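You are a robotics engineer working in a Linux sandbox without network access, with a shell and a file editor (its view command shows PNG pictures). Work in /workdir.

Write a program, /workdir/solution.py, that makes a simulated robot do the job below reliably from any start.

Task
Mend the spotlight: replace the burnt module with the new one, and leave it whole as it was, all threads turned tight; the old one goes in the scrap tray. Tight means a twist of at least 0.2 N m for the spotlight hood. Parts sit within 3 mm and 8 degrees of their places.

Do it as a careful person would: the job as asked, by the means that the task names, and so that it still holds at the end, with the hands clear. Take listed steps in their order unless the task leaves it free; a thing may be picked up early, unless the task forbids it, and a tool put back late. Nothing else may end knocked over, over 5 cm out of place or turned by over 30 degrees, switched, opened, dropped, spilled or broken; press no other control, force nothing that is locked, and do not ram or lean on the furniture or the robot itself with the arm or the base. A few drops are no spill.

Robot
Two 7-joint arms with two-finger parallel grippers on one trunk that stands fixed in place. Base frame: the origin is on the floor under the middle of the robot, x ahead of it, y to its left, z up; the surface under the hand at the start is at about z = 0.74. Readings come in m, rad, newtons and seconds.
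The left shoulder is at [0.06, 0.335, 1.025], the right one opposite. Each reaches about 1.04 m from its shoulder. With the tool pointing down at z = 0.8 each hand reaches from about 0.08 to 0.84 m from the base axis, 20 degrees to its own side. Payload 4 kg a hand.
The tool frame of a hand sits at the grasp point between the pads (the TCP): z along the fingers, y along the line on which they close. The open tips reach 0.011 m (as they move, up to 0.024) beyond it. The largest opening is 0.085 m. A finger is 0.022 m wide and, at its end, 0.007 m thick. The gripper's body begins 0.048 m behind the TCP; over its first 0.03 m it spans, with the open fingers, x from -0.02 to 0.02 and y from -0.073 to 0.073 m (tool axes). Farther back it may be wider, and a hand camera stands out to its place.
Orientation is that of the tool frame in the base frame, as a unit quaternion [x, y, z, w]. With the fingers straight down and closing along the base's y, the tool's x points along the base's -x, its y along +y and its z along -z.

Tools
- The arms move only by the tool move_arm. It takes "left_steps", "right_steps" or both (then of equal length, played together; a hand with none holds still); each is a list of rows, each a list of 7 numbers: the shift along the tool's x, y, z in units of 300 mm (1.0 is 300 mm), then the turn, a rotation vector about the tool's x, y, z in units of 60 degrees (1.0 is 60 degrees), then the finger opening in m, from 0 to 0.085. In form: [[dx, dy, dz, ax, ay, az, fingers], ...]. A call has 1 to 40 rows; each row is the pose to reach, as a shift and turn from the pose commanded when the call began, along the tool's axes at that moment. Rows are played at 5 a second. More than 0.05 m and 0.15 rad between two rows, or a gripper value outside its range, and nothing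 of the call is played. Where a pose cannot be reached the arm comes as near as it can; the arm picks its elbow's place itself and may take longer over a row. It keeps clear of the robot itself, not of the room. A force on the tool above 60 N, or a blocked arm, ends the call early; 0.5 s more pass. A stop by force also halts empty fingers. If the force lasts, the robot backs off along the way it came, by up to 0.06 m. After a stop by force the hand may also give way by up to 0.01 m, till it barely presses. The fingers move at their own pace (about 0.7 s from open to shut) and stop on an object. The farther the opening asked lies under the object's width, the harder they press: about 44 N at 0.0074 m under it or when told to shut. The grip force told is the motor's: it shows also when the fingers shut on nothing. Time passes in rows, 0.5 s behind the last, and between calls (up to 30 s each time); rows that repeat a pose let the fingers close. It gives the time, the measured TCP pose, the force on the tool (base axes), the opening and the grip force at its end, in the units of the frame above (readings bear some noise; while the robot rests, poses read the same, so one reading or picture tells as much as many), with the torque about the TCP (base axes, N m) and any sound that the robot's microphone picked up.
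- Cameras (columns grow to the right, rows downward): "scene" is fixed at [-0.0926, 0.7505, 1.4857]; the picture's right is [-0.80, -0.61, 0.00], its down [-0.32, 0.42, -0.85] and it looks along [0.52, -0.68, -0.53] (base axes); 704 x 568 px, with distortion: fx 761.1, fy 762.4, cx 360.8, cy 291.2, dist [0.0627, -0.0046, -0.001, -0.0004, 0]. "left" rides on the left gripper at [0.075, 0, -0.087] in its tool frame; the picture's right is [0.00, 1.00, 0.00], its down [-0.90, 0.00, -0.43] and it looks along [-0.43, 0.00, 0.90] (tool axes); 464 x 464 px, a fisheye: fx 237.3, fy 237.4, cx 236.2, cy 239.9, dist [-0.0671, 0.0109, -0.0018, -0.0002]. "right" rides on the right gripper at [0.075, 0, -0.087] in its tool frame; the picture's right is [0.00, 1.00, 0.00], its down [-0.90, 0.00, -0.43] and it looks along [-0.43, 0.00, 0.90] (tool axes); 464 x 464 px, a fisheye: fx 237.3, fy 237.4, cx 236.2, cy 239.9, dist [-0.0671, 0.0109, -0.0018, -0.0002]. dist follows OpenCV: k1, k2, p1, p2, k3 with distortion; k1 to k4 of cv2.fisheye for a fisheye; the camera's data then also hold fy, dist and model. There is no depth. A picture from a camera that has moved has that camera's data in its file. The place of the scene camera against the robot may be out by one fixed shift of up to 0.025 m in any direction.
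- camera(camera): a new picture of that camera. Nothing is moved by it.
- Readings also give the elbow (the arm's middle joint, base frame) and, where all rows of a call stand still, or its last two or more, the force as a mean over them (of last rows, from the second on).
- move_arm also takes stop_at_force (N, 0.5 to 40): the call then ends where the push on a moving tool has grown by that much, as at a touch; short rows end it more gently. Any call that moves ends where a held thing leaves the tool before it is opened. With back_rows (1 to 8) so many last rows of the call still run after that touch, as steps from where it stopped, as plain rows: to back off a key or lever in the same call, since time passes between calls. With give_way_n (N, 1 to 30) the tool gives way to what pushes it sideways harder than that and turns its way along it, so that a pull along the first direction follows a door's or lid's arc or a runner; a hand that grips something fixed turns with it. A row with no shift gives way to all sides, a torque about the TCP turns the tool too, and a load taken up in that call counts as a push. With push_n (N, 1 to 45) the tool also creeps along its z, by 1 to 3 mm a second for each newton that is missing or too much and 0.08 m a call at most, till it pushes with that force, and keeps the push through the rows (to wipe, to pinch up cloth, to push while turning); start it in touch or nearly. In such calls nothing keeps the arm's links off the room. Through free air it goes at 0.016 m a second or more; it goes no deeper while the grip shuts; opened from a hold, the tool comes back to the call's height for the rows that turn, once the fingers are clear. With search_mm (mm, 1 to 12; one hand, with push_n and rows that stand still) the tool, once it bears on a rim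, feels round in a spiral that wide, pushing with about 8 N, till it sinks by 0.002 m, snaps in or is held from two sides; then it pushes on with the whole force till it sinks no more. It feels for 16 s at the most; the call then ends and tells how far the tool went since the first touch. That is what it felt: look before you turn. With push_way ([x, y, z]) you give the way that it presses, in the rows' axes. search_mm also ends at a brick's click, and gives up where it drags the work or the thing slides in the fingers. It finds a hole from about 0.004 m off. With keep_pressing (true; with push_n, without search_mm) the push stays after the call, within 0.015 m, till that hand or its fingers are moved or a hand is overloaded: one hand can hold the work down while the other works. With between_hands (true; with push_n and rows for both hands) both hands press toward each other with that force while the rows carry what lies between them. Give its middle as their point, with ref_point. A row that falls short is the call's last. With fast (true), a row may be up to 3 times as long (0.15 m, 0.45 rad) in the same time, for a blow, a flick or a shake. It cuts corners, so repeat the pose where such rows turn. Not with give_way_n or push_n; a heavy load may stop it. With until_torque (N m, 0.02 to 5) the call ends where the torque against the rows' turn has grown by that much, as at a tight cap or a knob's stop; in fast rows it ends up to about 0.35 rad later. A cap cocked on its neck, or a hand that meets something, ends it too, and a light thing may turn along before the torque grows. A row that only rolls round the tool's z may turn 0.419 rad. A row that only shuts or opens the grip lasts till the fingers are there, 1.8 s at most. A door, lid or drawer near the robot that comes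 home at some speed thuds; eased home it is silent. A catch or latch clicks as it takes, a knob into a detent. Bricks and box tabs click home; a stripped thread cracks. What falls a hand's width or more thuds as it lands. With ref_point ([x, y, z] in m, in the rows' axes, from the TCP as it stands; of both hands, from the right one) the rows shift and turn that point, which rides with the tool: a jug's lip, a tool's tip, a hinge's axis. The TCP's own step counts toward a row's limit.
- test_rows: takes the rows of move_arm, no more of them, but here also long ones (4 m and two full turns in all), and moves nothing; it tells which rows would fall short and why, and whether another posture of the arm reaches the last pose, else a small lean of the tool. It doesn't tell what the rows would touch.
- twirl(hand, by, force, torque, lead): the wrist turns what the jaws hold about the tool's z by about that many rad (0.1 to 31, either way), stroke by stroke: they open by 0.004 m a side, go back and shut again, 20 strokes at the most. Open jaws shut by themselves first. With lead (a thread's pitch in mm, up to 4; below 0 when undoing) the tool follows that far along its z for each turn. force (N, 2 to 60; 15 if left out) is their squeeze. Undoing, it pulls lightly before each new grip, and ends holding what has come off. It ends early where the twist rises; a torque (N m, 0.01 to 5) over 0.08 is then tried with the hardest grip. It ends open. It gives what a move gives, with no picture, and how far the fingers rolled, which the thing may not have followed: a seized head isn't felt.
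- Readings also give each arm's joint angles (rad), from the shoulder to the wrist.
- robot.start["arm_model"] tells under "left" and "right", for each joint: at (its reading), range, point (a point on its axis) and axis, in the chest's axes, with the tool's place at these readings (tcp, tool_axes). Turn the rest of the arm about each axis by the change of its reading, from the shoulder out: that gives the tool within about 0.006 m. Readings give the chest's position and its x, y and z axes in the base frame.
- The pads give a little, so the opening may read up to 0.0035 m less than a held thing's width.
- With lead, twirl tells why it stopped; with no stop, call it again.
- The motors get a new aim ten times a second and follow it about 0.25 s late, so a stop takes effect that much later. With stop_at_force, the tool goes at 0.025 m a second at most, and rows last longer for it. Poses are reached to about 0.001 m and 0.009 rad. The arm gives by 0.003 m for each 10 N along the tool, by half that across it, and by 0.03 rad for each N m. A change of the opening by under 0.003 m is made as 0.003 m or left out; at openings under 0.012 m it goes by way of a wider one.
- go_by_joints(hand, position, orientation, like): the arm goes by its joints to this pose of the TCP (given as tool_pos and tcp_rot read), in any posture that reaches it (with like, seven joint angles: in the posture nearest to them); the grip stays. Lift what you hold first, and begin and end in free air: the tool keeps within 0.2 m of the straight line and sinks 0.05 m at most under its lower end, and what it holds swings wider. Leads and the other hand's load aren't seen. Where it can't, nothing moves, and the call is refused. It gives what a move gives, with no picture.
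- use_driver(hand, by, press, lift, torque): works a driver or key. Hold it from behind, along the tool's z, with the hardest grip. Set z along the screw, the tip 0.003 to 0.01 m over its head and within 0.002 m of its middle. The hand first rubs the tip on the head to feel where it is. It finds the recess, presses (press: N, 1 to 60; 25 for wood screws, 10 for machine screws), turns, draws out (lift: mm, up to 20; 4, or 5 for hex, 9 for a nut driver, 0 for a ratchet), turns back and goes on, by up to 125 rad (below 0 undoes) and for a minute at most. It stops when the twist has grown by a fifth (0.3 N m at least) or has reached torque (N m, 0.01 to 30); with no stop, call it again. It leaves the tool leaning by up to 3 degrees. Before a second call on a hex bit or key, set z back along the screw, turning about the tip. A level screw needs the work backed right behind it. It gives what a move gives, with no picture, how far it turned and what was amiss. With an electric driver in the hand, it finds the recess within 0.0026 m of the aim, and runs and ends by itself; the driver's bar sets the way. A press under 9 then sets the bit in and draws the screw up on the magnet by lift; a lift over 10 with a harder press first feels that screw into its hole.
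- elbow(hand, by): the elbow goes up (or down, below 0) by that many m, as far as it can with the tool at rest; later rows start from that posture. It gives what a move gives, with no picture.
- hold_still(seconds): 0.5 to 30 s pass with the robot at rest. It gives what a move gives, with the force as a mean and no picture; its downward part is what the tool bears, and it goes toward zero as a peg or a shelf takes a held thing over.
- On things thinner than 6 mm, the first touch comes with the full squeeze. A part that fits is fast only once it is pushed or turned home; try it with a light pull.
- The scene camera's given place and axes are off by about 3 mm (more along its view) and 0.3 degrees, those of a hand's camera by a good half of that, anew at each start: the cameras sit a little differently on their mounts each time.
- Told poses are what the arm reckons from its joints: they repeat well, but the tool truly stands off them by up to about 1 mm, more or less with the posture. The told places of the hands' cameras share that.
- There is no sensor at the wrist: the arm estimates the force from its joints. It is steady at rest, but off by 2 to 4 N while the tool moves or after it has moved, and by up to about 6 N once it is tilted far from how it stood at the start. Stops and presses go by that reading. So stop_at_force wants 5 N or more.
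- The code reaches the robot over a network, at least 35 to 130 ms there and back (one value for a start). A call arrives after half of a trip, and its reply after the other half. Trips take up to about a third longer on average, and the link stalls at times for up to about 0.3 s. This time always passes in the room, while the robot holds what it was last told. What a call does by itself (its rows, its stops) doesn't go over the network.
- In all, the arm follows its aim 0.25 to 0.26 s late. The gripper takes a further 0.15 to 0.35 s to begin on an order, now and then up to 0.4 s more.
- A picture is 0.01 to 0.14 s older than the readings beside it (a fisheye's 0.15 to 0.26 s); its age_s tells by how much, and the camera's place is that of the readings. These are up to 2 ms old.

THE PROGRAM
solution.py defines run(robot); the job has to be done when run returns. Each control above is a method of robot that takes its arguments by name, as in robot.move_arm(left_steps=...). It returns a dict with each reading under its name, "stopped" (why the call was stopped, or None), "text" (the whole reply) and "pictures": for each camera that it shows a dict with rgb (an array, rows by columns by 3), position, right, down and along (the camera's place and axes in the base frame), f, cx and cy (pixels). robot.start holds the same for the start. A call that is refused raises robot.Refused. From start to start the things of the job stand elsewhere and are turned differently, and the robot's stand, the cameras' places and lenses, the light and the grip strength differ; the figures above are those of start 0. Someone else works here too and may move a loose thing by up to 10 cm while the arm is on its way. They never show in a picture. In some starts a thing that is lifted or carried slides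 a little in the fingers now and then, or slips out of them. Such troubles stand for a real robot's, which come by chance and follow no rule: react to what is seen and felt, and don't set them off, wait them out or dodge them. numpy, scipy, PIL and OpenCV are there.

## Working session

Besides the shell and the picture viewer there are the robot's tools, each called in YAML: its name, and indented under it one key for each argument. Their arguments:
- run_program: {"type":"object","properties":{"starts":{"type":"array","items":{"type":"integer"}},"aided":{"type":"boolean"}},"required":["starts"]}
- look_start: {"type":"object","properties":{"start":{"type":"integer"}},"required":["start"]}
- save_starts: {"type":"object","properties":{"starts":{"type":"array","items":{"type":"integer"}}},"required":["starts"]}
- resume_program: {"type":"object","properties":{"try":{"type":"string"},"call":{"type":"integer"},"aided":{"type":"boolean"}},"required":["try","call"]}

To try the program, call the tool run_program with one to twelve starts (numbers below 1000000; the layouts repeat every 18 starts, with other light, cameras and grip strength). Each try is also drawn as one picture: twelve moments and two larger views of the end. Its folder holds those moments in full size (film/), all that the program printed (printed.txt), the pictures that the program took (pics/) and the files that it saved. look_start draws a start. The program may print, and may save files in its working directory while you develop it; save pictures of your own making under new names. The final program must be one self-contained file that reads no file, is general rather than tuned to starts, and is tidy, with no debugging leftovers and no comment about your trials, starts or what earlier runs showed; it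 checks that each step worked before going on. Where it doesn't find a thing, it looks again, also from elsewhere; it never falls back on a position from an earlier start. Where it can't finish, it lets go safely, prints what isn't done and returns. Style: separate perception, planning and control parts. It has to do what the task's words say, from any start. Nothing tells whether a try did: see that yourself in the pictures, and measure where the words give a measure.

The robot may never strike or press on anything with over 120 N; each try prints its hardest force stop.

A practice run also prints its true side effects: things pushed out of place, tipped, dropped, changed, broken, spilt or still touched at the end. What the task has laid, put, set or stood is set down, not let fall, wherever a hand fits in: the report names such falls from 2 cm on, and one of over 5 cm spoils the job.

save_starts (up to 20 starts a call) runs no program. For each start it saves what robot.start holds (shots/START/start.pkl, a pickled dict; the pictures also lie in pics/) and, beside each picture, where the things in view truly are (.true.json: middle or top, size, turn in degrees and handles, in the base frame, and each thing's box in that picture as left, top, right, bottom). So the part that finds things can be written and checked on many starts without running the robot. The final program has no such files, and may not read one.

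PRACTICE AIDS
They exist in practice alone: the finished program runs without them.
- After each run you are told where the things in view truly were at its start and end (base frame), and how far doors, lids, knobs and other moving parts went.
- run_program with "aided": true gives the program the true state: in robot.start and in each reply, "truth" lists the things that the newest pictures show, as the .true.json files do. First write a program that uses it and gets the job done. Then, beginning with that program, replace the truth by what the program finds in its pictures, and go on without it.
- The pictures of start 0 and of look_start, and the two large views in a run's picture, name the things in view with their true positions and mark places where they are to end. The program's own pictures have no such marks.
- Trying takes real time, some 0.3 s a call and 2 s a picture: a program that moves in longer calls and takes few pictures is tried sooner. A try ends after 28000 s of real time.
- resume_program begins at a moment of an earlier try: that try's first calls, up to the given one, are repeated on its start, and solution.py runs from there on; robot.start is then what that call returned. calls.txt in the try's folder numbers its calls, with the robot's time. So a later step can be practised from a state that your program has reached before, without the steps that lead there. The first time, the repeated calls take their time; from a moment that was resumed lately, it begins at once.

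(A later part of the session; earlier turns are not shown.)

```bash
cd /workdir; cat dev/build.sh; cat dev/src/a_common.py; cat dev/src/b_perception.py
```

```text
#!/bin/bash
cd /workdir/dev/src; cat a_common.py b_perception.py c_planning.py d_control.py e_job.py "$@" > ../../solution.py; python3 -m py_compile ../../solution.py && wc -l ../../solution.py
"""Replace the burnt module of a spotlight.

One hand holds the lamp by its driver box.  The other unscrews the hood, lifts out the optics (lens and
reflector) and the burnt module, sets the new module on its pins and closes the lamp again.  The burnt
module goes in the scrap tray.  Everything is found with the two hand cameras.  The lamp is inspected after
each step, and the next step follows from what is seen.
"""
import time
from contextlib import suppress
from dataclasses import dataclass, replace

import cv2
import numpy as np
from scipy import ndimage
from scipy.spatial.transform import Rotation

# ======================================================================================================
# Geometry (metres, radians, base frame)
# ======================================================================================================

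rad = np.radians
UP = np.array([0.0, 0.0, 1.0])
TABLE = 0.74


@dataclass(frozen=True)
class Part:
    """A round part of the lamp and the way in which it is taken."""
    name: str
    radius: float
    height: float
    seat: float             # height of its foot when it sits in the lamp
    grip: float = 0.0228    # height of the TCP over its foot when it is held
    opening: float = 0.062  # finger opening to go round it
    squeeze: float = 0.033  # finger opening asked to hold it

    @property
    def top(self):
        return self.seat + self.height


BODY = Part("lamp body", 0.029, 0.075, TABLE)
OLD = Part("burnt module", 0.021, 0.014, 0.808)
NEW = Part("new module", 0.021, 0.014, 0.808)
OPTICS = Part("lens and reflector", 0.0235, 0.031, 0.819, 0.0235, 0.068, 0.038)
HOOD = Part("hood", 0.029, 0.055, 0.800, 0.040, 0.085, 0.0)

PITCH, THREAD_LENGTH = 0.002, 0.006
PIN_OFFSET = 0.0139
BOX_OFFSET, BOX_LENGTH, BOX_WIDTH, BOX_TOP = 0.078, 0.100, 0.036, 0.773
TRAY_SIZE, TRAY_RIM, TRAY_FLOOR = (0.13, 0.11), 0.772, 0.744


class Trouble(Exception):
    """A step did not work."""


def unit(angle):
    return np.array([np.cos(angle), np.sin(angle), 0.0])


def bearing(vector):
    return float(np.arctan2(vector[1], vector[0]))


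def wrap(angle, period=2 * np.pi):
    return (angle + period / 2) % period - period / 2


def at(point, z):
    return np.array([point[0], point[1], z])


def apart(a, b):
    """Distance of two points as seen from above."""
    return float(np.hypot(a[0] - b[0], a[1] - b[1]))


@dataclass(frozen=True)
class Pose:
    """A pose of the TCP.  The fingers point down and lean towards `yaw`; the camera is on the other side."""
    position: np.ndarray
    yaw: float
    lean: float = 0.0

    @property
    def frame(self):
        return Rotation.from_euler("ZY", [self.yaw, np.pi - self.lean]).as_matrix()

    def level(self, z):
        return replace(self, position=at(self.position, z))

    def shifted(self, shift):
        return replace(self, position=self.position + shift)

    def backed(self, distance):
        return self.shifted(-distance * self.frame[:, 2])

    def turned(self, angle):
        return replace(self, yaw=self.yaw + angle)

    def towards(self, other, share):
        return Pose(self.position + share * (other.position - self.position),
                    self.yaw + share * (other.yaw - self.yaw), self.lean + share * (other.lean - self.lean))


@dataclass(frozen=True)
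class Lamp:
    """The lamp's axis, and the direction in which its driver box lies."""
    axis: np.ndarray
    heading: float

    @property
    def box(self):
        return at(self.axis + BOX_OFFSET * unit(self.heading), BOX_TOP)

    @property
    def pins(self):
        """Direction of the line through the two pins that carry the module."""
        return self.heading + np.pi / 2


@dataclass(frozen=True)
class Tray:
    centre: np.ndarray
    angle: float

    def contains(self, point):
        along = [(point - self.centre) @ unit(self.angle + turn) for turn in (0, np.pi / 2)]
        return bool(np.all(np.abs(along) < np.array(TRAY_SIZE) / 2))


# ======================================================================================================
# Perception
# ======================================================================================================

TABLE_HUE = np.array([-0.67, -0.29])    # log(red / green) and log(blue / green) of the table top
WORKSPACE = np.array([0.57, 0.0, TABLE]), 0.58    # middle and half width of the square that is searched
FOUND = 0.55    # least match, from 0 to 1, at which a thing counts as seen


def ramp(value, zero, one):
    return np.clip((value - zero) / (one - zero), 0, 1)


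def circle(radius, height, angles):
    return np.stack([radius * np.cos(angles), radius * np.sin(angles), np.full(len(angles), height)], axis=-1)


def lattice(*ranges):
    return np.stack(np.meshgrid(*ranges, indexing="ij"), axis=-1).reshape(-1, len(ranges))


def around(half, step):
    count = round(half / step)
    return np.arange(-count, count + 1) * step


class View:
    """A fisheye picture, its camera, and how well each pixel matches each of the colours on the bench."""

    def __init__(self, picture, tool_frame, camera_offset):
        self.tool_frame = tool_frame
        self.told_position = np.array(picture["position"])
        self.correct(camera_offset)
        self.axes = np.array([picture["right"], picture["down"], picture["along"]])
        self.focal = np.array([picture["f"], picture["fy"]])
        self.centre = np.array([picture["cx"], picture["cy"]])
        self.distortion = picture["dist"]

        image = cv2.GaussianBlur(picture["rgb"].astype(np.float32), (0, 0), 0.8) + 6
        hue = np.log(image[..., [0, 2]] / image[..., [1]])
        greenish = (hue[..., 0] < -0.3) & (hue[..., 1] < -0.08) & (image[..., 1] > 50)
        level = 145.0
        if greenish.mean() > 0.02:
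            hue += np.clip(TABLE_HUE - np.median(hue[greenish], axis=0), -0.1, 0.1).astype(np.float32) / 2
            level = np.median(image[..., 1][greenish])
        red, blue, light = hue[..., 0], hue[..., 1], image.max(axis=2) / np.float32(level)
        self.layers = {
            "table": ramp(red, -0.25, -0.42) * ramp(light, 0.15, 0.28),
            "plain": ramp(np.abs(red + 0.04), 0.26, 0.14) * ramp(blue, -0.22, -0.12) * ramp(light, 0.22, 0.36),
            "dark": ramp(light, 0.4, 0.25),
            "yellow": ramp(blue, -0.08, -0.25) * ramp(red, -0.15, -0.03) * ramp(red, 0.4, 0.25),
            "brown": ramp(red, 0.04, 0.12) * ramp(red, 0.65, 0.45) * ramp(blue, -0.04, -0.12),
            "red": ramp(red, 0.4, 0.6),
            "lens": ramp(blue - red, 0.07, 0.14) * ramp(blue, -0.04, 0.01) * ramp(light, 0.8, 1.1),
            "light": np.log(image[..., 2] + 20),
            "edges": np.dstack([np.sqrt(image.mean(axis=2)) / 10, red * ramp(light, 0.1, 0.4),
                                blue * ramp(light, 0.1, 0.4) / 2]),
        }
        self.layers["ground"] = np.maximum(self.layers["table"], self.layers["red"])

    def correct(self, camera_offset):
        self.position = self.told_position + self.tool_frame @ camera_offset

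    def project(self, points):
        local = (points - self.position) @ self.axes.T
        radius = np.hypot(local[..., 0], local[..., 1]) + 1e-12
        angle = np.arctan2(radius, local[..., 2])
        bent = angle * np.polyval([*self.distortion[::-1], 1], angle ** 2)
        return local[..., :2] * (bent / radius)[..., None] * self.focal + self.centre

    def sample(self, layer, points):
        """Values of a layer at an array of rows by columns of points.  "not" before its name inverts it."""
        if layer.startswith("not "):
            return 1 - self.sample(layer[4:], points)
        pixels = self.project(points).astype(np.float32)
        return cv2.remap(self.layers[layer].astype(np.float32), pixels, None, cv2.INTER_LINEAR)

    def contrast(self, outside, inside):
        """How much of an edge there is between pairs of points, from 0 to 1."""
        return np.tanh(np.linalg.norm(self.sample("edges", outside) - self.sample("edges", inside), axis=-1) / 0.3)


class Plan:
    """A square grid on the bench, onto which pictures are laid out as seen from above."""

    def __init__(self, middle, half, step):
        self.step = step
        steps = around(half, step)
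        self.points = (lattice(steps, steps, [0.0]) + at(middle, 0.0)).reshape(len(steps), len(steps), 3)

    def layer(self, view, name, z):
        return view.sample(name, self.points + z * UP)

    def ring_mean(self, values, inner, outer):
        steps = around(outer + self.step, self.step)
        distance = np.hypot(steps[:, None], steps[None])
        kernel = ramp(distance, outer + self.step / 2, outer - self.step / 2)
        if inner:
            kernel *= ramp(distance, inner - self.step / 2, inner + self.step / 2)
        return cv2.filter2D(values, -1, (kernel / kernel.sum()).astype(np.float32))

    def peak(self, values, margin=0.0):
        """The place and the value of the greatest of the values that lies no nearer than `margin` to the edge."""
        inner = (slice(round(margin / self.step), len(values) - round(margin / self.step)),) * 2
        index = np.unravel_index(np.argmax(values[inner]), values[inner].shape)
        return self.points[inner][index], float(values[inner][index])


# What a part looks like from above: rings of (colour, height over its foot, radii, share that is enough).
LOOKS = {
    BODY: [("plain", 0.068, 0, 0.021, 0.9), ("not plain", 0.068, 0.032, 0.038, 0.4)],
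    OLD: [("brown", 0.011, 0.010, 0.019, 0.85), ("not brown", 0.011, 0.024, 0.029, 0.9)],
    NEW: [("yellow", 0.014, 0, 0.0055, 0.9), ("plain", 0.011, 0.011, 0.019, 0.85),
          ("not brown", 0.011, 0.011, 0.019, 0.9)],
    OPTICS: [("lens", 0.031, 0, 0.019, 0.9), ("not lens", 0.031, 0.026, 0.031, 0.9)],
    HOOD: [("plain", 0.055, 0.0215, 0.0275, 1.0), ("not plain", 0.055, 0.010, 0.018, 0.7)],
}
SHUT_LOOKS = [("plain", 0.055, 0.0215, 0.0275, 1.0), ("plain", 0.055, 0.0245, 0.0275, 0.9),
              ("not lens", 0.055, 0.0215, 0.0275, 0.8), ("lens", 0.048, 0, 0.014, 0.9)]    # the hood with the lens in it

# The circular edges of a part: (radius, height over its foot, half of the arc that shows on the camera's side).
WHOLE, NEAR = np.pi, 1.0
MODULE_RIMS = [(0.0208, 0.011, WHOLE), (0.0068, 0.014, WHOLE), (0.0208, 0.0, NEAR)]
RIMS = {
    BODY: [(0.0243, 0.068, WHOLE)],
    OLD: MODULE_RIMS,
    NEW: MODULE_RIMS,
    OPTICS: [(0.0235, 0.031, WHOLE)],
    HOOD: [(0.029, 0.055, WHOLE), (0.020, 0.055, WHOLE)],
}


def spot(views, looks, middle, half, hidden=0.0):
    """The place of a foot near `middle` that best matches the looks, and how well it does, from 0 to 1.
    `hidden`, from 0 to 1, is how far a match in the best view alone is enough."""
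    plan = Plan(middle, half + 0.045, 0.002 if half > 0.05 else 0.001)
    scores = []
    for view in views:
        score = 1.0
        for colour, height, inner, outer, enough in looks:
            share = plan.ring_mean(plan.layer(view, colour, middle[2] + height), inner, outer)
            score = score * (0.9 * np.minimum(1, share / enough) + 0.1 * share)
        scores.append(score)
    place, score = plan.peak(hidden * np.max(scores, axis=0) + (1 - hidden) * np.mean(scores, axis=0), 0.045)
    return at(place, middle[2]), score


def rim_strength(view, part, feet, blur):
    """How much of an edge lies on the rims of a part, for each of several places of its foot."""
    facing = bearing(view.position - feet.mean(axis=0))
    outside, inside = (np.vstack([circle(radius + side * blur, height, facing + around(arc, 0.015 / np.sqrt(radius)))
                                  for radius, height, arc in RIMS[part]]) for side in (1, -1))
    return view.contrast(feet[:, None] + outside, feet[:, None] + inside).mean(axis=1)


def fit_rims(views, part, foot, sideways=0.004, upwards=0.0):
    """Refine the place of a part's foot by its rims."""
    towards_cameras = np.mean([view.position for view in views], axis=0) - foot - RIMS[part][0][1] * UP
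    directions = np.array([[1, 0, 0], [0, 1, 0], towards_cameras / towards_cameras[2]])
    for step, blur in ((0.0008, 0.001), (0.0003, 0.0007), (0.0001, 0.0006)):
        feet = foot + lattice(around(sideways, step), around(sideways, step), around(upwards, 2 * step)) @ directions
        foot = feet[np.argmax(sum(rim_strength(view, part, feet, blur) for view in views))]
        sideways, upwards = 1.2 * step, 3 * step * (upwards > 0)
    return foot


def find_loose(views, part, middle, half):
    """The foot of a part that stands on the table or in the tray near `middle`, or None."""
    looks = LOOKS[part] + [("ground", 0.0, part.radius + 0.008, part.radius + 0.016, 0.35)]
    foot, score = spot(views, looks, middle, half, hidden=0.7)
    return foot if score > FOUND else None


def find_in_lamp(views, part, axis, half, hidden=0.0):
    """The foot of a part that is on top of the lamp near `axis`, or None."""
    foot, score = spot(views, SHUT_LOOKS if part is HOOD else LOOKS[part], at(axis, part.seat), half, hidden)
    return foot if score > FOUND else None


def find_top(views, axis):
    """The uppermost part of the lamp at `axis` and the place of its foot, or None."""
    for part in (HOOD, OPTICS, OLD, NEW, BODY):
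        foot = find_in_lamp(views, part, axis, 0.012)
        if foot is not None:
            upwards = 0.0 if part is BODY else 0.008
            return part, fit_rims(views, part, foot + upwards / 2 * UP, 0.003, upwards)
    return None


def find_slide(view, part, foot):
    """Where the foot of a held part is that may have slid down in the fingers."""
    feet = foot - np.arange(-0.002, 0.02, 0.0002)[:, None] * UP
    return feet[np.argmax(rim_strength(view, part, feet, 0.0006))]


def find_holes(view, foot):
    """Direction of the line through the two holes of a module."""
    angles = np.arange(360) * rad(1)
    points = np.array([foot + circle(PIN_OFFSET + shift, 0.011, angles) for shift in (-0.001, 0, 0.001)])
    light = view.sample("light", points).mean(axis=0)
    depth = ndimage.grey_closing(light, size=45, mode="wrap") - light
    folded = ndimage.gaussian_filter1d(np.sqrt(depth.reshape(2, -1) + 0.01).sum(axis=0), 3, mode="wrap")
    near = np.argmax(folded) + np.arange(-12, 13)
    weights = np.maximum(folded[near % 180] - (folded.max() + np.median(folded)) / 2, 1e-9)
    return float(rad(near @ weights / weights.sum()))


def find_heading(views, axis):
    """The direction from the lamp's axis to its driver box, or None."""
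    def top(headings, across, along):
        local = lattice(across, along) + [BOX_OFFSET, 0]
        turned = (local[:, 0] + 1j * local[:, 1]) * np.exp(1j * headings[:, None])
        return at(axis, BOX_TOP) + np.stack([turned.real, turned.imag, np.zeros(turned.shape)], axis=-1)

    def edges(view, headings):
        along, across, both = around(0.045, 0.005), around(0.012, 0.004), np.array([-1, 1])
        sides = [np.hstack([top(headings, both * (BOX_WIDTH / 2 + gap), along),
                            top(headings, across, both * (BOX_LENGTH / 2 + gap))]) for gap in (0.001, -0.001)]
        return view.contrast(*sides).mean(axis=1)

    headings = rad(np.arange(-180, 180, 1.0))
    points = top(headings, around(0.015, 0.005), around(0.047, 0.005))
    shows = np.mean([(view.sample("plain", points) - 2 * view.sample("table", points)).mean(axis=1)
                     for view in views], axis=0)
    headings = headings[np.argmax(shows)] + rad(around(10, 0.25))
    strength = np.mean([edges(view, headings) for view in views], axis=0)
    return float(headings[np.argmax(strength)]) if shows.max() > 0.3 else None


def find_lamp(views):
    """The shut lamp, anywhere on the table, or None."""
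    looks = SHUT_LOOKS + [("table", TABLE - HOOD.seat, 0.036, 0.044, 0.35), ("not table", -0.03, 0, 0.025, 0.8)]
    foot, score = spot(views, looks, at(WORKSPACE[0], HOOD.seat), WORKSPACE[1], hidden=0.7)
    heading = find_heading(views[:2], foot) if score > FOUND else None
    return None if heading is None else Lamp(at(foot, TABLE), heading)


def find_tray(views, middle, half):
    """The tray near `middle`, or None.  What a hand hides of it counts neither for nor against a place."""
    plan = Plan(middle, half + 0.09, 0.003)
    evidence = np.mean([plan.layer(view, "red", TRAY_RIM) - plan.layer(view, "table", TRAY_RIM) for view in views],
                       axis=0)
    steps = around(0.09, plan.step)
    best = -np.inf, None
    for angle in rad(np.arange(0, 180, 3)):
        along = lattice(steps, steps, [0.0]) @ np.array([unit(angle), unit(angle + np.pi / 2)]).T
        kernel = ramp(np.max(np.abs(along) - np.array(TRAY_SIZE) / 2, axis=1), 0.0015, -0.0015).reshape(len(steps), -1)
        place, score = plan.peak(cv2.filter2D(evidence, -1, (kernel / kernel.sum()).astype(np.float32)), 0.09)
        if score > best[0]:
            best = score, Tray(at(place, TABLE), float(angle))
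    return best[1] if best[0] > 0.3 else None


def map_table(views, posts):
    """Points of bare table, and points on the outline of what stands on it besides the known posts."""
    plan = Plan(*WORKSPACE, 0.005)
    bare = np.any([plan.layer(view, "table", TABLE) > 0.5 for view in views], axis=0)
    known, taken = np.zeros_like(bare), np.zeros_like(bare)
    for view in views:
        hidden = np.zeros(bare.shape, np.uint8)
        for x, y, top, radius in posts:
            scale = (view.position[2] - TABLE) / (view.position[2] - top)
            ends = np.array([[x, y], view.position[:2] + scale * ([x, y] - view.position[:2])])
            first, last = np.round((ends - plan.points[0, 0, :2]) / plan.step).astype(int)[:, ::-1].tolist()
            cv2.line(hidden, first, last, 1, int(2 * (scale * radius + 0.014) / plan.step))
        known |= hidden > 0
        taken |= (plan.layer(view, "plain", TABLE) > 0.5) & (hidden == 0)
    taken = ndimage.binary_closing(ndimage.binary_opening(taken & ~bare, np.ones((3, 3))), np.ones((5, 5)))
    outline = taken & ~ndimage.binary_erosion(taken)
    inside = ndimage.distance_transform_edt(ndimage.binary_closing(bare | known & ~taken)) * plan.step > 0.04
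    return plan.points[::3, ::3][inside[::3, ::3]] + TABLE * UP, plan.points[outline][::2, :2]


def calibrate(views, axis):
    """From views of the shut hood at several wrist rolls: how far the camera stands off its told place, in
    tool axes, and how far the views disagree."""
    feet = [fit_rims([view], HOOD, at(axis, HOOD.seat), 0.006, 0.006) for view in views]
    z = np.median([foot[2] for foot in feet])
    seen = np.array([fit_rims([view], HOOD, at(foot, z), 0.005) for view, foot in zip(views, feet)])
    terms = np.vstack([np.hstack([np.eye(3)[:, :2], -view.tool_frame]) for view in views])
    measured = (seen - HOOD.seat * UP).ravel()
    solution = np.linalg.lstsq(terms, measured, rcond=None)[0]
    return solution[2:], float(np.abs(terms @ solution - measured).max())
```

```bash
cd /workdir; cat dev/src/c_planning.py; cat dev/src/d_control.py
```

```text
# ======================================================================================================
# Planning
# ======================================================================================================

UPPER_ARM, FOREARM, WRIST_TO_TCP = 0.42, 0.314, 0.3095
FULL_STRETCH = 0.724    # shoulder to wrist, with the elbow still a little bent
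EASY_STRETCH = 0.70
TRAVEL = 0.905          # TCP height at which an empty hand passes over everything
AMPLE = 0.025           # more clearance than this is no better
HEADROOM = 0.02         # kept under a carried part, which may slide in the fingers
HOLD_LEAN = rad(35)
HOLD_OPENING = 0.056
ROLLS = rad(10), rad(300)      # the wrist's range
STROKE = rad(170), rad(290)    # wrist rolls between which the camera keeps away from the holding hand


@dataclass(frozen=True)
class Side:
    """Where an arm stands and what it reaches."""
    name: str
    sign: int

    @property
    def shoulder(self):
        return np.array([0.06, 0.335 * self.sign, 1.025])

    def outward(self, point):
        return bearing(point - self.shoulder)

    def pose(self, point, roll=rad(20), lean=0.0):
        """The wrist's roll is counted from the arm's own direction."""
        return Pose(point, self.outward(point) + self.sign * roll, lean)

    def roll(self, pose):
        return self.sign * (pose.yaw - self.outward(pose.position))

    def stretch(self, pose):
        return float(np.linalg.norm(pose.backed(WRIST_TO_TCP).position - self.shoulder))

    def posture(self, pose):
        """Rough joint angles of the elbow-up posture at a pose."""
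        angles = [-self.sign * self.outward(pose.position), 0.5, -0.2, 1.4, 0.1, 1.3, 2.9 - self.roll(pose)]
        return [float(angle) for angle in angles]

    def spheres(self, pose, opening):
        """The hand and the forearm as spheres: rows of x, y, z, radius."""
        fingers = np.array([[0, opening / 2 + 0.006, 0.008, 0.013], [0, opening / 2 + 0.016, -0.025, 0.017],
                            [0, 0.053, -0.065, 0.023]])
        hand = np.vstack([fingers, fingers * [1, -1, 1, 1], [0.078, 0, -0.095, 0.033], [0, 0, -0.10, 0.045],
                          [0, 0, -0.17, 0.05], [0, 0, -0.24, 0.055], [0, 0, -WRIST_TO_TCP, 0.06]])
        hand[:, :3] = pose.position + hand[:, :3] @ pose.frame.T
        wrist = hand[-1, :3]
        stretch = np.linalg.norm(wrist - self.shoulder)
        along = (stretch ** 2 + UPPER_ARM ** 2 - FOREARM ** 2) / (2 * stretch)
        elbow = (self.shoulder + along / stretch * (wrist - self.shoulder)
                 + np.sqrt(max(0.0, UPPER_ARM ** 2 - along ** 2)) * UP)
        return np.vstack([hand, [[*point, 0.06] for point in np.linspace(wrist, elbow, 6)[1:]]])

    def grasp(self, part, foot, roll=rad(20), lean=0.0):
        """The pose at which the pads lie on a part's sides."""
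        pose = self.pose(foot + part.grip * UP, roll, lean)
        return pose.shifted(-min(part.grip - part.height / 2, 0.02) * np.tan(lean) * unit(pose.yaw))

    def hold(self, lamp):
        """The pose at which the hand holds the near end of the driver box, leaning away from the lamp."""
        yaw = wrap(lamp.heading - self.sign * np.pi / 2)
        return Pose(at(lamp.box - 0.045 * unit(yaw), 0.77), yaw, HOLD_LEAN)


LEFT, RIGHT = Side("left", 1), Side("right", -1)
OTHER = {LEFT: RIGHT, RIGHT: LEFT}


def block_posts(centre, angle, size, top, radius=0.012):
    """A rectangular block as upright posts: rows of x, y, top, radius."""
    steps = [np.linspace(-1, 1, int(edge / 0.015) + 1) * (edge / 2 - radius) for edge in size]
    return at(centre, top) @ np.eye(3, 4) + lattice(*steps, [radius]) @ np.array(
        [[*unit(angle), 0], [*unit(angle + np.pi / 2), 0], [0, 0, 0, 1]])


def box_posts(lamp):
    return block_posts(lamp.box, lamp.heading, (BOX_WIDTH, BOX_LENGTH), BOX_TOP)


def gaps_beside(spheres, posts):
    return np.linalg.norm(spheres[:, None, :2] - posts[None, :, :2], axis=2) - posts[None, :, 3]


@dataclass
class Bench:
    """What is known to stand on the table, and the plans that follow from it."""
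    lamp: Lamp
    tray: Tray
    stack: list                  # the parts that make up the lamp, from the body upwards
    places: dict                 # part -> place of its foot, for the loose parts and the lamp's top part
    bare: np.ndarray = None      # points of the table on which things may be put
    border: np.ndarray = None    # points at which something else stands on the table
    taken: np.ndarray = None     # spheres that the holding arm or the turning box takes up

    @property
    def loose(self):
        return [part for part in self.places if part not in self.stack]

    @property
    def tray_side(self):
        return min((LEFT, RIGHT), key=lambda side: apart(side.shoulder, self.tray.centre))

    def note_top(self, top, foot):
        """Take note of the part that is seen on top of the lamp.  What was thought to lie over it is lost."""
        module = top if top in (OLD, NEW) else NEW if NEW in self.stack else OLD
        order = [BODY, module, OPTICS, HOOD]
        self.places = {part: self.places[part] for part in self.loose} | {top: foot}
        self.stack = order[:order.index(top) + 1]

    def ground(self, point):
        return at(point, TRAY_FLOOR if self.tray.contains(point) else TABLE)

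    def posts(self, without=()):
        """The things on the table as upright posts: rows of x, y, top, radius."""
        posts = [[[*self.places[part][:2], self.places[part][2] + part.height, part.radius]]
                 for part in self.loose if part not in without]
        if BODY not in without:
            posts += [[[*self.lamp.axis[:2], self.stack[-1].top, BODY.radius]], box_posts(self.lamp)]
        return np.vstack(posts + [block_posts(self.tray.centre, self.tray.angle, TRAY_SIZE, TRAY_RIM)])

    def clearance(self, spheres, without=()):
        """Least gap between the spheres and the things.  What stands at the border leans away from the table."""
        posts = self.posts(without)
        beside, above = gaps_beside(spheres, posts), spheres[:, None, 2] - posts[None, :, 2]
        gaps = [np.where(above > 0, np.hypot(np.maximum(beside, 0), above), beside).min(axis=1)]
        if len(self.border):
            beside = np.linalg.norm(spheres[:, None, :2] - self.border[None], axis=2).min(axis=1)
            gaps.append(beside + 0.35 * (spheres[:, 2] - TABLE))
        if self.taken is not None:
            gaps.append((np.linalg.norm(spheres[:, None, :3] - self.taken[None, :, :3], axis=2)
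                         - self.taken[None, :, 3]).min(axis=1))
        return float((np.min(gaps, axis=0) - spheres[:, 3]).min())

    def crowding(self, spheres, without=()):
        """The cost of too little clearance: 0 where it is ample, over 10 where there is none."""
        room = min(AMPLE, self.clearance(spheres, without))
        return 100 * (AMPLE - room) + 10 * (room < 0.002)

    def grasps(self, side, part, foot):
        """All ways to take or to put a part whose foot is at a place, as pairs of cost and pose."""
        without = (part, BODY) if foot[2] > TRAY_RIM else (part,)
        options = []
        for lean in rad([0, 8, 16, 24, 32]):
            for roll in np.linspace(*ROLLS, 30) if lean == 0 else rad(np.arange(0, 41, 10)):
                pose = side.grasp(part, foot, roll, lean)
                if side.stretch(pose.shifted(0.05 * UP)) <= FULL_STRETCH:
                    options.append((self.crowding(side.spheres(pose, part.opening), without) + 2 * lean, pose))
        return options

    def best_grasp(self, side, part, foot, present):
        """The cheapest grasp from the hand's present pose and its cost, which is infinite where there is none."""
        options = [(cost + 0.1 * abs(pose.yaw - present.yaw), pose) for cost, pose in self.grasps(side, part, foot)]
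        return min(options, key=lambda option: option[0], default=(np.inf, None))

    def keyed_grasp(self, side, holes, present):
        """The cheapest grasp of the new module from which the wrist can bring its holes over the pins."""
        options = []
        for cost, pose in self.grasps(side, NEW, self.places[NEW]):
            yaw = self.seating_yaw(side, pose.yaw + self.lamp.pins - holes)
            seating = Pose(at(self.lamp.axis, NEW.seat + NEW.grip), yaw)
            cost += self.crowding(side.spheres(seating, NEW.opening), (BODY,)) + 10 * (pose.lean > 0)
            options.append((cost + 0.1 * abs(pose.yaw - present.yaw) + 0.15 * abs(yaw - pose.yaw), pose))
        return min(options, key=lambda option: option[0], default=(np.inf, None))

    def seating_yaw(self, side, yaw):
        """Of the yaws that differ by half turns, the one that keeps the camera farthest from the holding hand."""
        middle = side.pose(self.lamp.axis, ROLLS[1] - np.pi / 2).yaw
        return middle + wrap(yaw - middle, np.pi)

    def route(self, side, part, start, goal, floor):
        """Poses that carry a part from over `start` to over `goal`, as low as the things on the way allow."""
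        count = 1 + int(max(apart(start.position, goal.position) / 0.015, abs(goal.yaw - start.yaw) / 0.1,
                            abs(goal.lean - start.lean) / 0.07))
        line = [start.towards(goal, step / count) for step in range(count + 1)]
        posts = np.vstack([self.posts((part,)), [0.0, 0.0, floor, 10.0]])
        heights = []
        for pose in line:
            spheres = np.vstack([side.spheres(pose, 2 * part.radius),
                                 [*(pose.position + (part.radius - part.grip) * UP), part.radius]])
            rise = posts[None, :, 2] + HEADROOM - (spheres[:, 2] - spheres[:, 3])[:, None]
            heights.append(pose.position[2] + rise[gaps_beside(spheres, posts) < spheres[:, 3:] + 0.02].max())
        steps = np.arange(len(line))
        return [pose.level(np.max(heights - 0.02 * np.abs(steps - step))) for step, pose in enumerate(line)]

    def leads_to_lamp(self, side, part, foot):
        """Whether the straight way from a place to the lamp leaves room for a hand."""
        return all(self.clearance(side.spheres(side.pose(point, np.mean(STROKE)), 0.04), (BODY, part)) > 0
                   for point in np.linspace(at(foot, TRAVEL), at(self.lamp.axis, TRAVEL), 6))

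    def is_handy(self, side, part, foot):
        """Whether a hand can take a part upright, at many rolls if it is keyed, and carry it to the lamp."""
        easy = sum(cost < 0.8 and pose.lean == 0 for cost, pose in self.grasps(side, part, foot))
        return easy >= (12 if part is NEW else 3) and self.leads_to_lamp(side, part, foot)

    def is_in_the_way(self, part):
        return self.clearance(np.array([[*self.places[part], part.radius]]), (part, BODY)) < 0.012

    def parking(self, side, part, present, future, taker):
        """The pose at which a hand puts down the part that it holds: near by, and handy for the side that takes it
        again on the `future` bench."""
        def detour(place):
            return 10 * apart(place, present.position) + 3 * apart(place, self.lamp.axis) + 2 * place[0]

        fallback = None
        for place in sorted(self.bare, key=detour):
            if any(bench.clearance(np.array([[*place, 0.045]]), (part,)) < AMPLE for bench in (self, future)):
                continue
            options = [(cost + 0.3 * abs(pose.yaw - present.yaw), pose) for cost, pose in self.grasps(side, part, place)
                       if cost - 2 * pose.lean < 0.5 and abs(pose.lean - present.lean) < 0.01]
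            if options:
                pose = min(options, key=lambda option: option[0])[1]
                if taker.stretch(Pose(at(place, 0.86), 0.0)) < EASY_STRETCH and future.is_handy(taker, part, place):
                    return pose
                fallback = fallback or pose
        if fallback is None:
            raise Trouble(f"there is no room on the table for the {part.name}")
        return fallback

    def turning(self, heading, holder=None):
        """The bench with the lamp turned to a heading, and with the room taken that the turn and the hold need."""
        lamp = replace(self.lamp, heading=heading)
        taken = np.vstack([box_posts(replace(lamp, heading=between))
                           for between in np.linspace(self.lamp.heading, heading, 10)])
        taken[:, 2] = TABLE + 0.01
        if holder:
            taken = np.vstack([taken, holder.spheres(holder.hold(lamp), HOLD_OPENING)])
        return replace(self, lamp=lamp, taken=taken)

    def choose_roles(self):
        """The working side, and the heading to which the lamp is turned for the other side to hold it."""
        options = []
        for worker in (RIGHT, LEFT):
            holder = OTHER[worker]
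            stretch = worker.stretch(Pose(at(self.lamp.axis, TRAVEL), 0.0))
            for turn in rad(np.arange(-150, 151, 5)):
                hold = holder.hold(replace(self.lamp, heading=self.lamp.heading + turn))
                if not rad(-10) <= holder.roll(hold) <= rad(50):
                    continue
                turned = self.turning(self.lamp.heading + turn, holder)
                cost = (abs(turn) + 0.4 * (abs(turn) > 0.01) + 30 * max(0, stretch - 0.69)
                        + 100 * (stretch > FULL_STRETCH) + 100 * max(0, holder.stretch(hold.backed(0.07)) - EASY_STRETCH)
                        + replace(self, taken=None).crowding(turned.taken, (BODY, *self.loose))
                        + 0.9 * (turned.is_in_the_way(NEW) or not turned.is_handy(worker, NEW, self.places[NEW])))
                options.append((cost, worker, turned.lamp.heading))
        return min(options, key=lambda option: option[0])[1:]


# ======================================================================================================
# Control
# ======================================================================================================

PICTURE_AGE = 0.3    # seconds by which a picture may be older than the readings


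class Link:
    """The robot, its newest readings and its two arms."""

    def __init__(self, robot):
        self.robot = robot
        self.readings = robot.start
        self.arms = {side: Arm(self, side) for side in (LEFT, RIGHT)}

    def call(self, control, **arguments):
        try:
            reply = getattr(self.robot, control)(**arguments)
        except self.robot.Refused as refusal:
            raise Trouble(f"{control} was refused: {refusal}") from refusal
        if "left_tool_pos" in reply:
            self.readings = reply
        return reply


class Arm:
    """One arm.  It keeps track of the commanded pose, from which the rows of a move are counted."""

    def __init__(self, link, side):
        self.link = link
        self.side = side
        self.opening = 0.085
        self.camera_offset = np.zeros(3)    # from the camera's told place to its true one, in tool axes
        self.calibrated = False
        self.part = None                    # what the fingers hold
        self.part_offset = None             # its foot in tool axes
        self.aim = side.pose(self.position)
        self.adopt_measured_pose()

    def reading(self, name):
        return np.array(self.link.readings[f"{self.side.name}_{name}"])

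    position = property(lambda self: self.reading("tool_pos"))
    frame = property(lambda self: Rotation.from_quat(self.reading("tcp_rot")).as_matrix())
    width = property(lambda self: float(self.reading("gripper_width")))
    twist = property(lambda self: float(self.reading("wrist_torque")[2]))
    foot = property(lambda self: self.position + self.frame @ self.part_offset)

    def note_part(self, part, foot):
        self.part, self.part_offset = part, self.frame.T @ (foot - self.position)

    def look(self):
        time.sleep(PICTURE_AGE)
        picture = self.link.call("camera", camera=self.side.name)["pictures"][self.side.name]
        return View(picture, self.frame, self.camera_offset)

    def look_at_part(self):
        """See how far the held part has slid.  Return the view."""
        view = self.look()
        self.note_part(self.part, find_slide(view, self.part, self.foot))
        return view

    def adopt_measured_pose(self):
        yaw = self.aim.yaw + wrap(bearing(self.frame[:, 1]) - np.pi / 2 - self.aim.yaw)
        self.aim = Pose(self.position, yaw, self.aim.lean)
        self.aim_frame = self.frame

    def is_at(self, pose, tolerance=0.004):
        askew = Rotation.from_matrix(self.frame @ pose.frame.T).magnitude()
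        return np.linalg.norm(self.position - pose.position) < tolerance and askew < 0.06

    def holds(self, width):
        return abs(self.width - width) < 0.004

    def play(self, way, **options):
        """Play poses as the rows of one call.  Return why it was stopped, or None."""
        rows = [[*map(float, self.aim_frame.T @ (pose.position - self.aim.position) / 0.3),
                 *map(float, Rotation.from_matrix(self.aim_frame.T @ pose.frame).as_rotvec() / (np.pi / 3)),
                 float(self.opening)] for pose in way]
        stopped = self.link.call("move_arm", **{f"{self.side.name}_steps": rows}, **options)["stopped"]
        if not stopped:
            self.aim, self.aim_frame = way[-1], way[-1].frame
        elif "on the row's line" in stopped:
            line = way[-1].position - self.aim.position
            share = (self.position - self.aim.position) @ line / max(line @ line, 1e-12)
            self.aim = self.aim.towards(way[-1], np.clip(share, 0, 1))
        else:
            for arm in self.link.arms.values():
                arm.adopt_measured_pose()
        if self.part and ("left the tool" in (stopped or "") or not self.holds(2 * self.part.radius)):
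            part, self.part = self.part, None
            raise Trouble(f"the {part.name} slipped out of the fingers")
        return stopped

    def move(self, *poses, opening=None, step=0.04, turn=None, pause=True, **options):
        """Set the fingers, then go through the poses on straight lines, with a pause at each or at the last only.
        Return why it was stopped, or None."""
        way, last = [], self.aim
        if opening is not None and opening != self.opening:
            self.opening = opening
            way.append(last)
        for pose in poses:
            distance = np.linalg.norm(pose.position - last.position)
            only_rolls = distance < 1e-6 and pose.lean == last.lean == 0 and np.allclose(self.aim_frame[2, :2], 0)
            angle = np.hypot(pose.yaw - last.yaw, pose.lean - last.lean)
            count = max(1, int(np.ceil(max(distance / step, angle / (turn or (0.4 if only_rolls else 0.135))))))
            way += [last.towards(pose, (k + 1) / count) for k in range(count)] + [pose] * (pause or pose is poses[-1])
            last = pose
        while way:
            count = min(40, next((k for k, pose in enumerate(way) if abs(pose.yaw - self.aim.yaw) > 2.9), len(way)))
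            stopped = self.play(way[:count], **options)
            if stopped:
                return stopped
            way = way[count:]
        return None

    def go(self, *poses, **options):
        """Move through free air and make sure that the hand arrived."""
        for attempt in range(2):
            stopped = self.move(*poses, **options)
            if stopped:
                raise Trouble(f"the {self.side.name} arm was {stopped}")
            if self.is_at(poses[-1]):
                return
            self.adopt_measured_pose()
            poses = poses[-1:]
        raise Trouble(f"the {self.side.name} hand did not get to {np.round(poses[-1].position, 3)}")

    def travel(self, goal, opening=None):
        """Rise, go across and come down on the goal."""
        height = TRAVEL if apart(self.aim.position, goal.position) > 0.03 else goal.position[2]
        start = self.aim.level(max(height, self.aim.position[2]))
        over = goal.level(max(height, goal.position[2]))
        way = [start] if start.position[2] > self.aim.position[2] + 0.002 else []
        spare = over.yaw - start.yaw
        spare -= np.clip(spare, *(np.array([-1, 1]) * (0.3 + 3.3 * apart(start.position, over.position))))
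        if spare and start.lean == 0:
            way += [(way or [self.aim])[0].turned(spare)]
        way += [over] + ([goal] if over.position[2] > goal.position[2] else [])
        self.go(*way, opening=opening)

    def settle(self, foot, yaw):
        """Bring the foot of the held part to a place, and take out what the joints' friction leaves over."""
        pose = Pose(foot, yaw)
        self.go(pose.shifted(-pose.frame @ self.part_offset), step=0.01)
        for attempt in range(3):
            if apart(foot, self.foot) > 0.0004:
                self.move(self.aim.shifted(at(foot - self.foot, 0.0)))

    def feel(self, distance, force=7):
        """Go slowly up or (below 0) down by a distance.  Return whether something stopped the hand."""
        return self.move(self.aim.shifted(distance * UP), step=0.003, stop_at_force=force) is not None

    def set_fingers(self, opening):
        self.opening = opening
        self.play([self.aim] * 2)

    def release(self, opening, height):
        """Open the fingers and rise to a height."""
        self.part = None
        self.go(self.aim.level(max(height, self.aim.position[2])), opening=opening, step=0.02)

    def take_posture(self, pose):
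        """Go to a pose with the elbow up and the wrist in the middle of its range."""
        self.link.call("go_by_joints", hand=self.side.name, position=[float(x) for x in pose.position],
                       orientation=[float(x) for x in Rotation.from_matrix(pose.frame).as_quat()],
                       like=self.side.posture(pose))
        self.aim, self.aim_frame = pose, pose.frame
        if not self.is_at(pose):
            self.adopt_measured_pose()
            raise Trouble(f"the {self.side.name} arm did not get into its posture")

    def withdraw(self):
        """Go out of the other arm's way and put the arm's joints in order."""
        rest = self.side.pose(np.array([0.36, 0.33 * self.side.sign, 0.98]))
        if not self.is_at(rest):
            self.travel(rest, opening=0.085)
            self.take_posture(rest)
```

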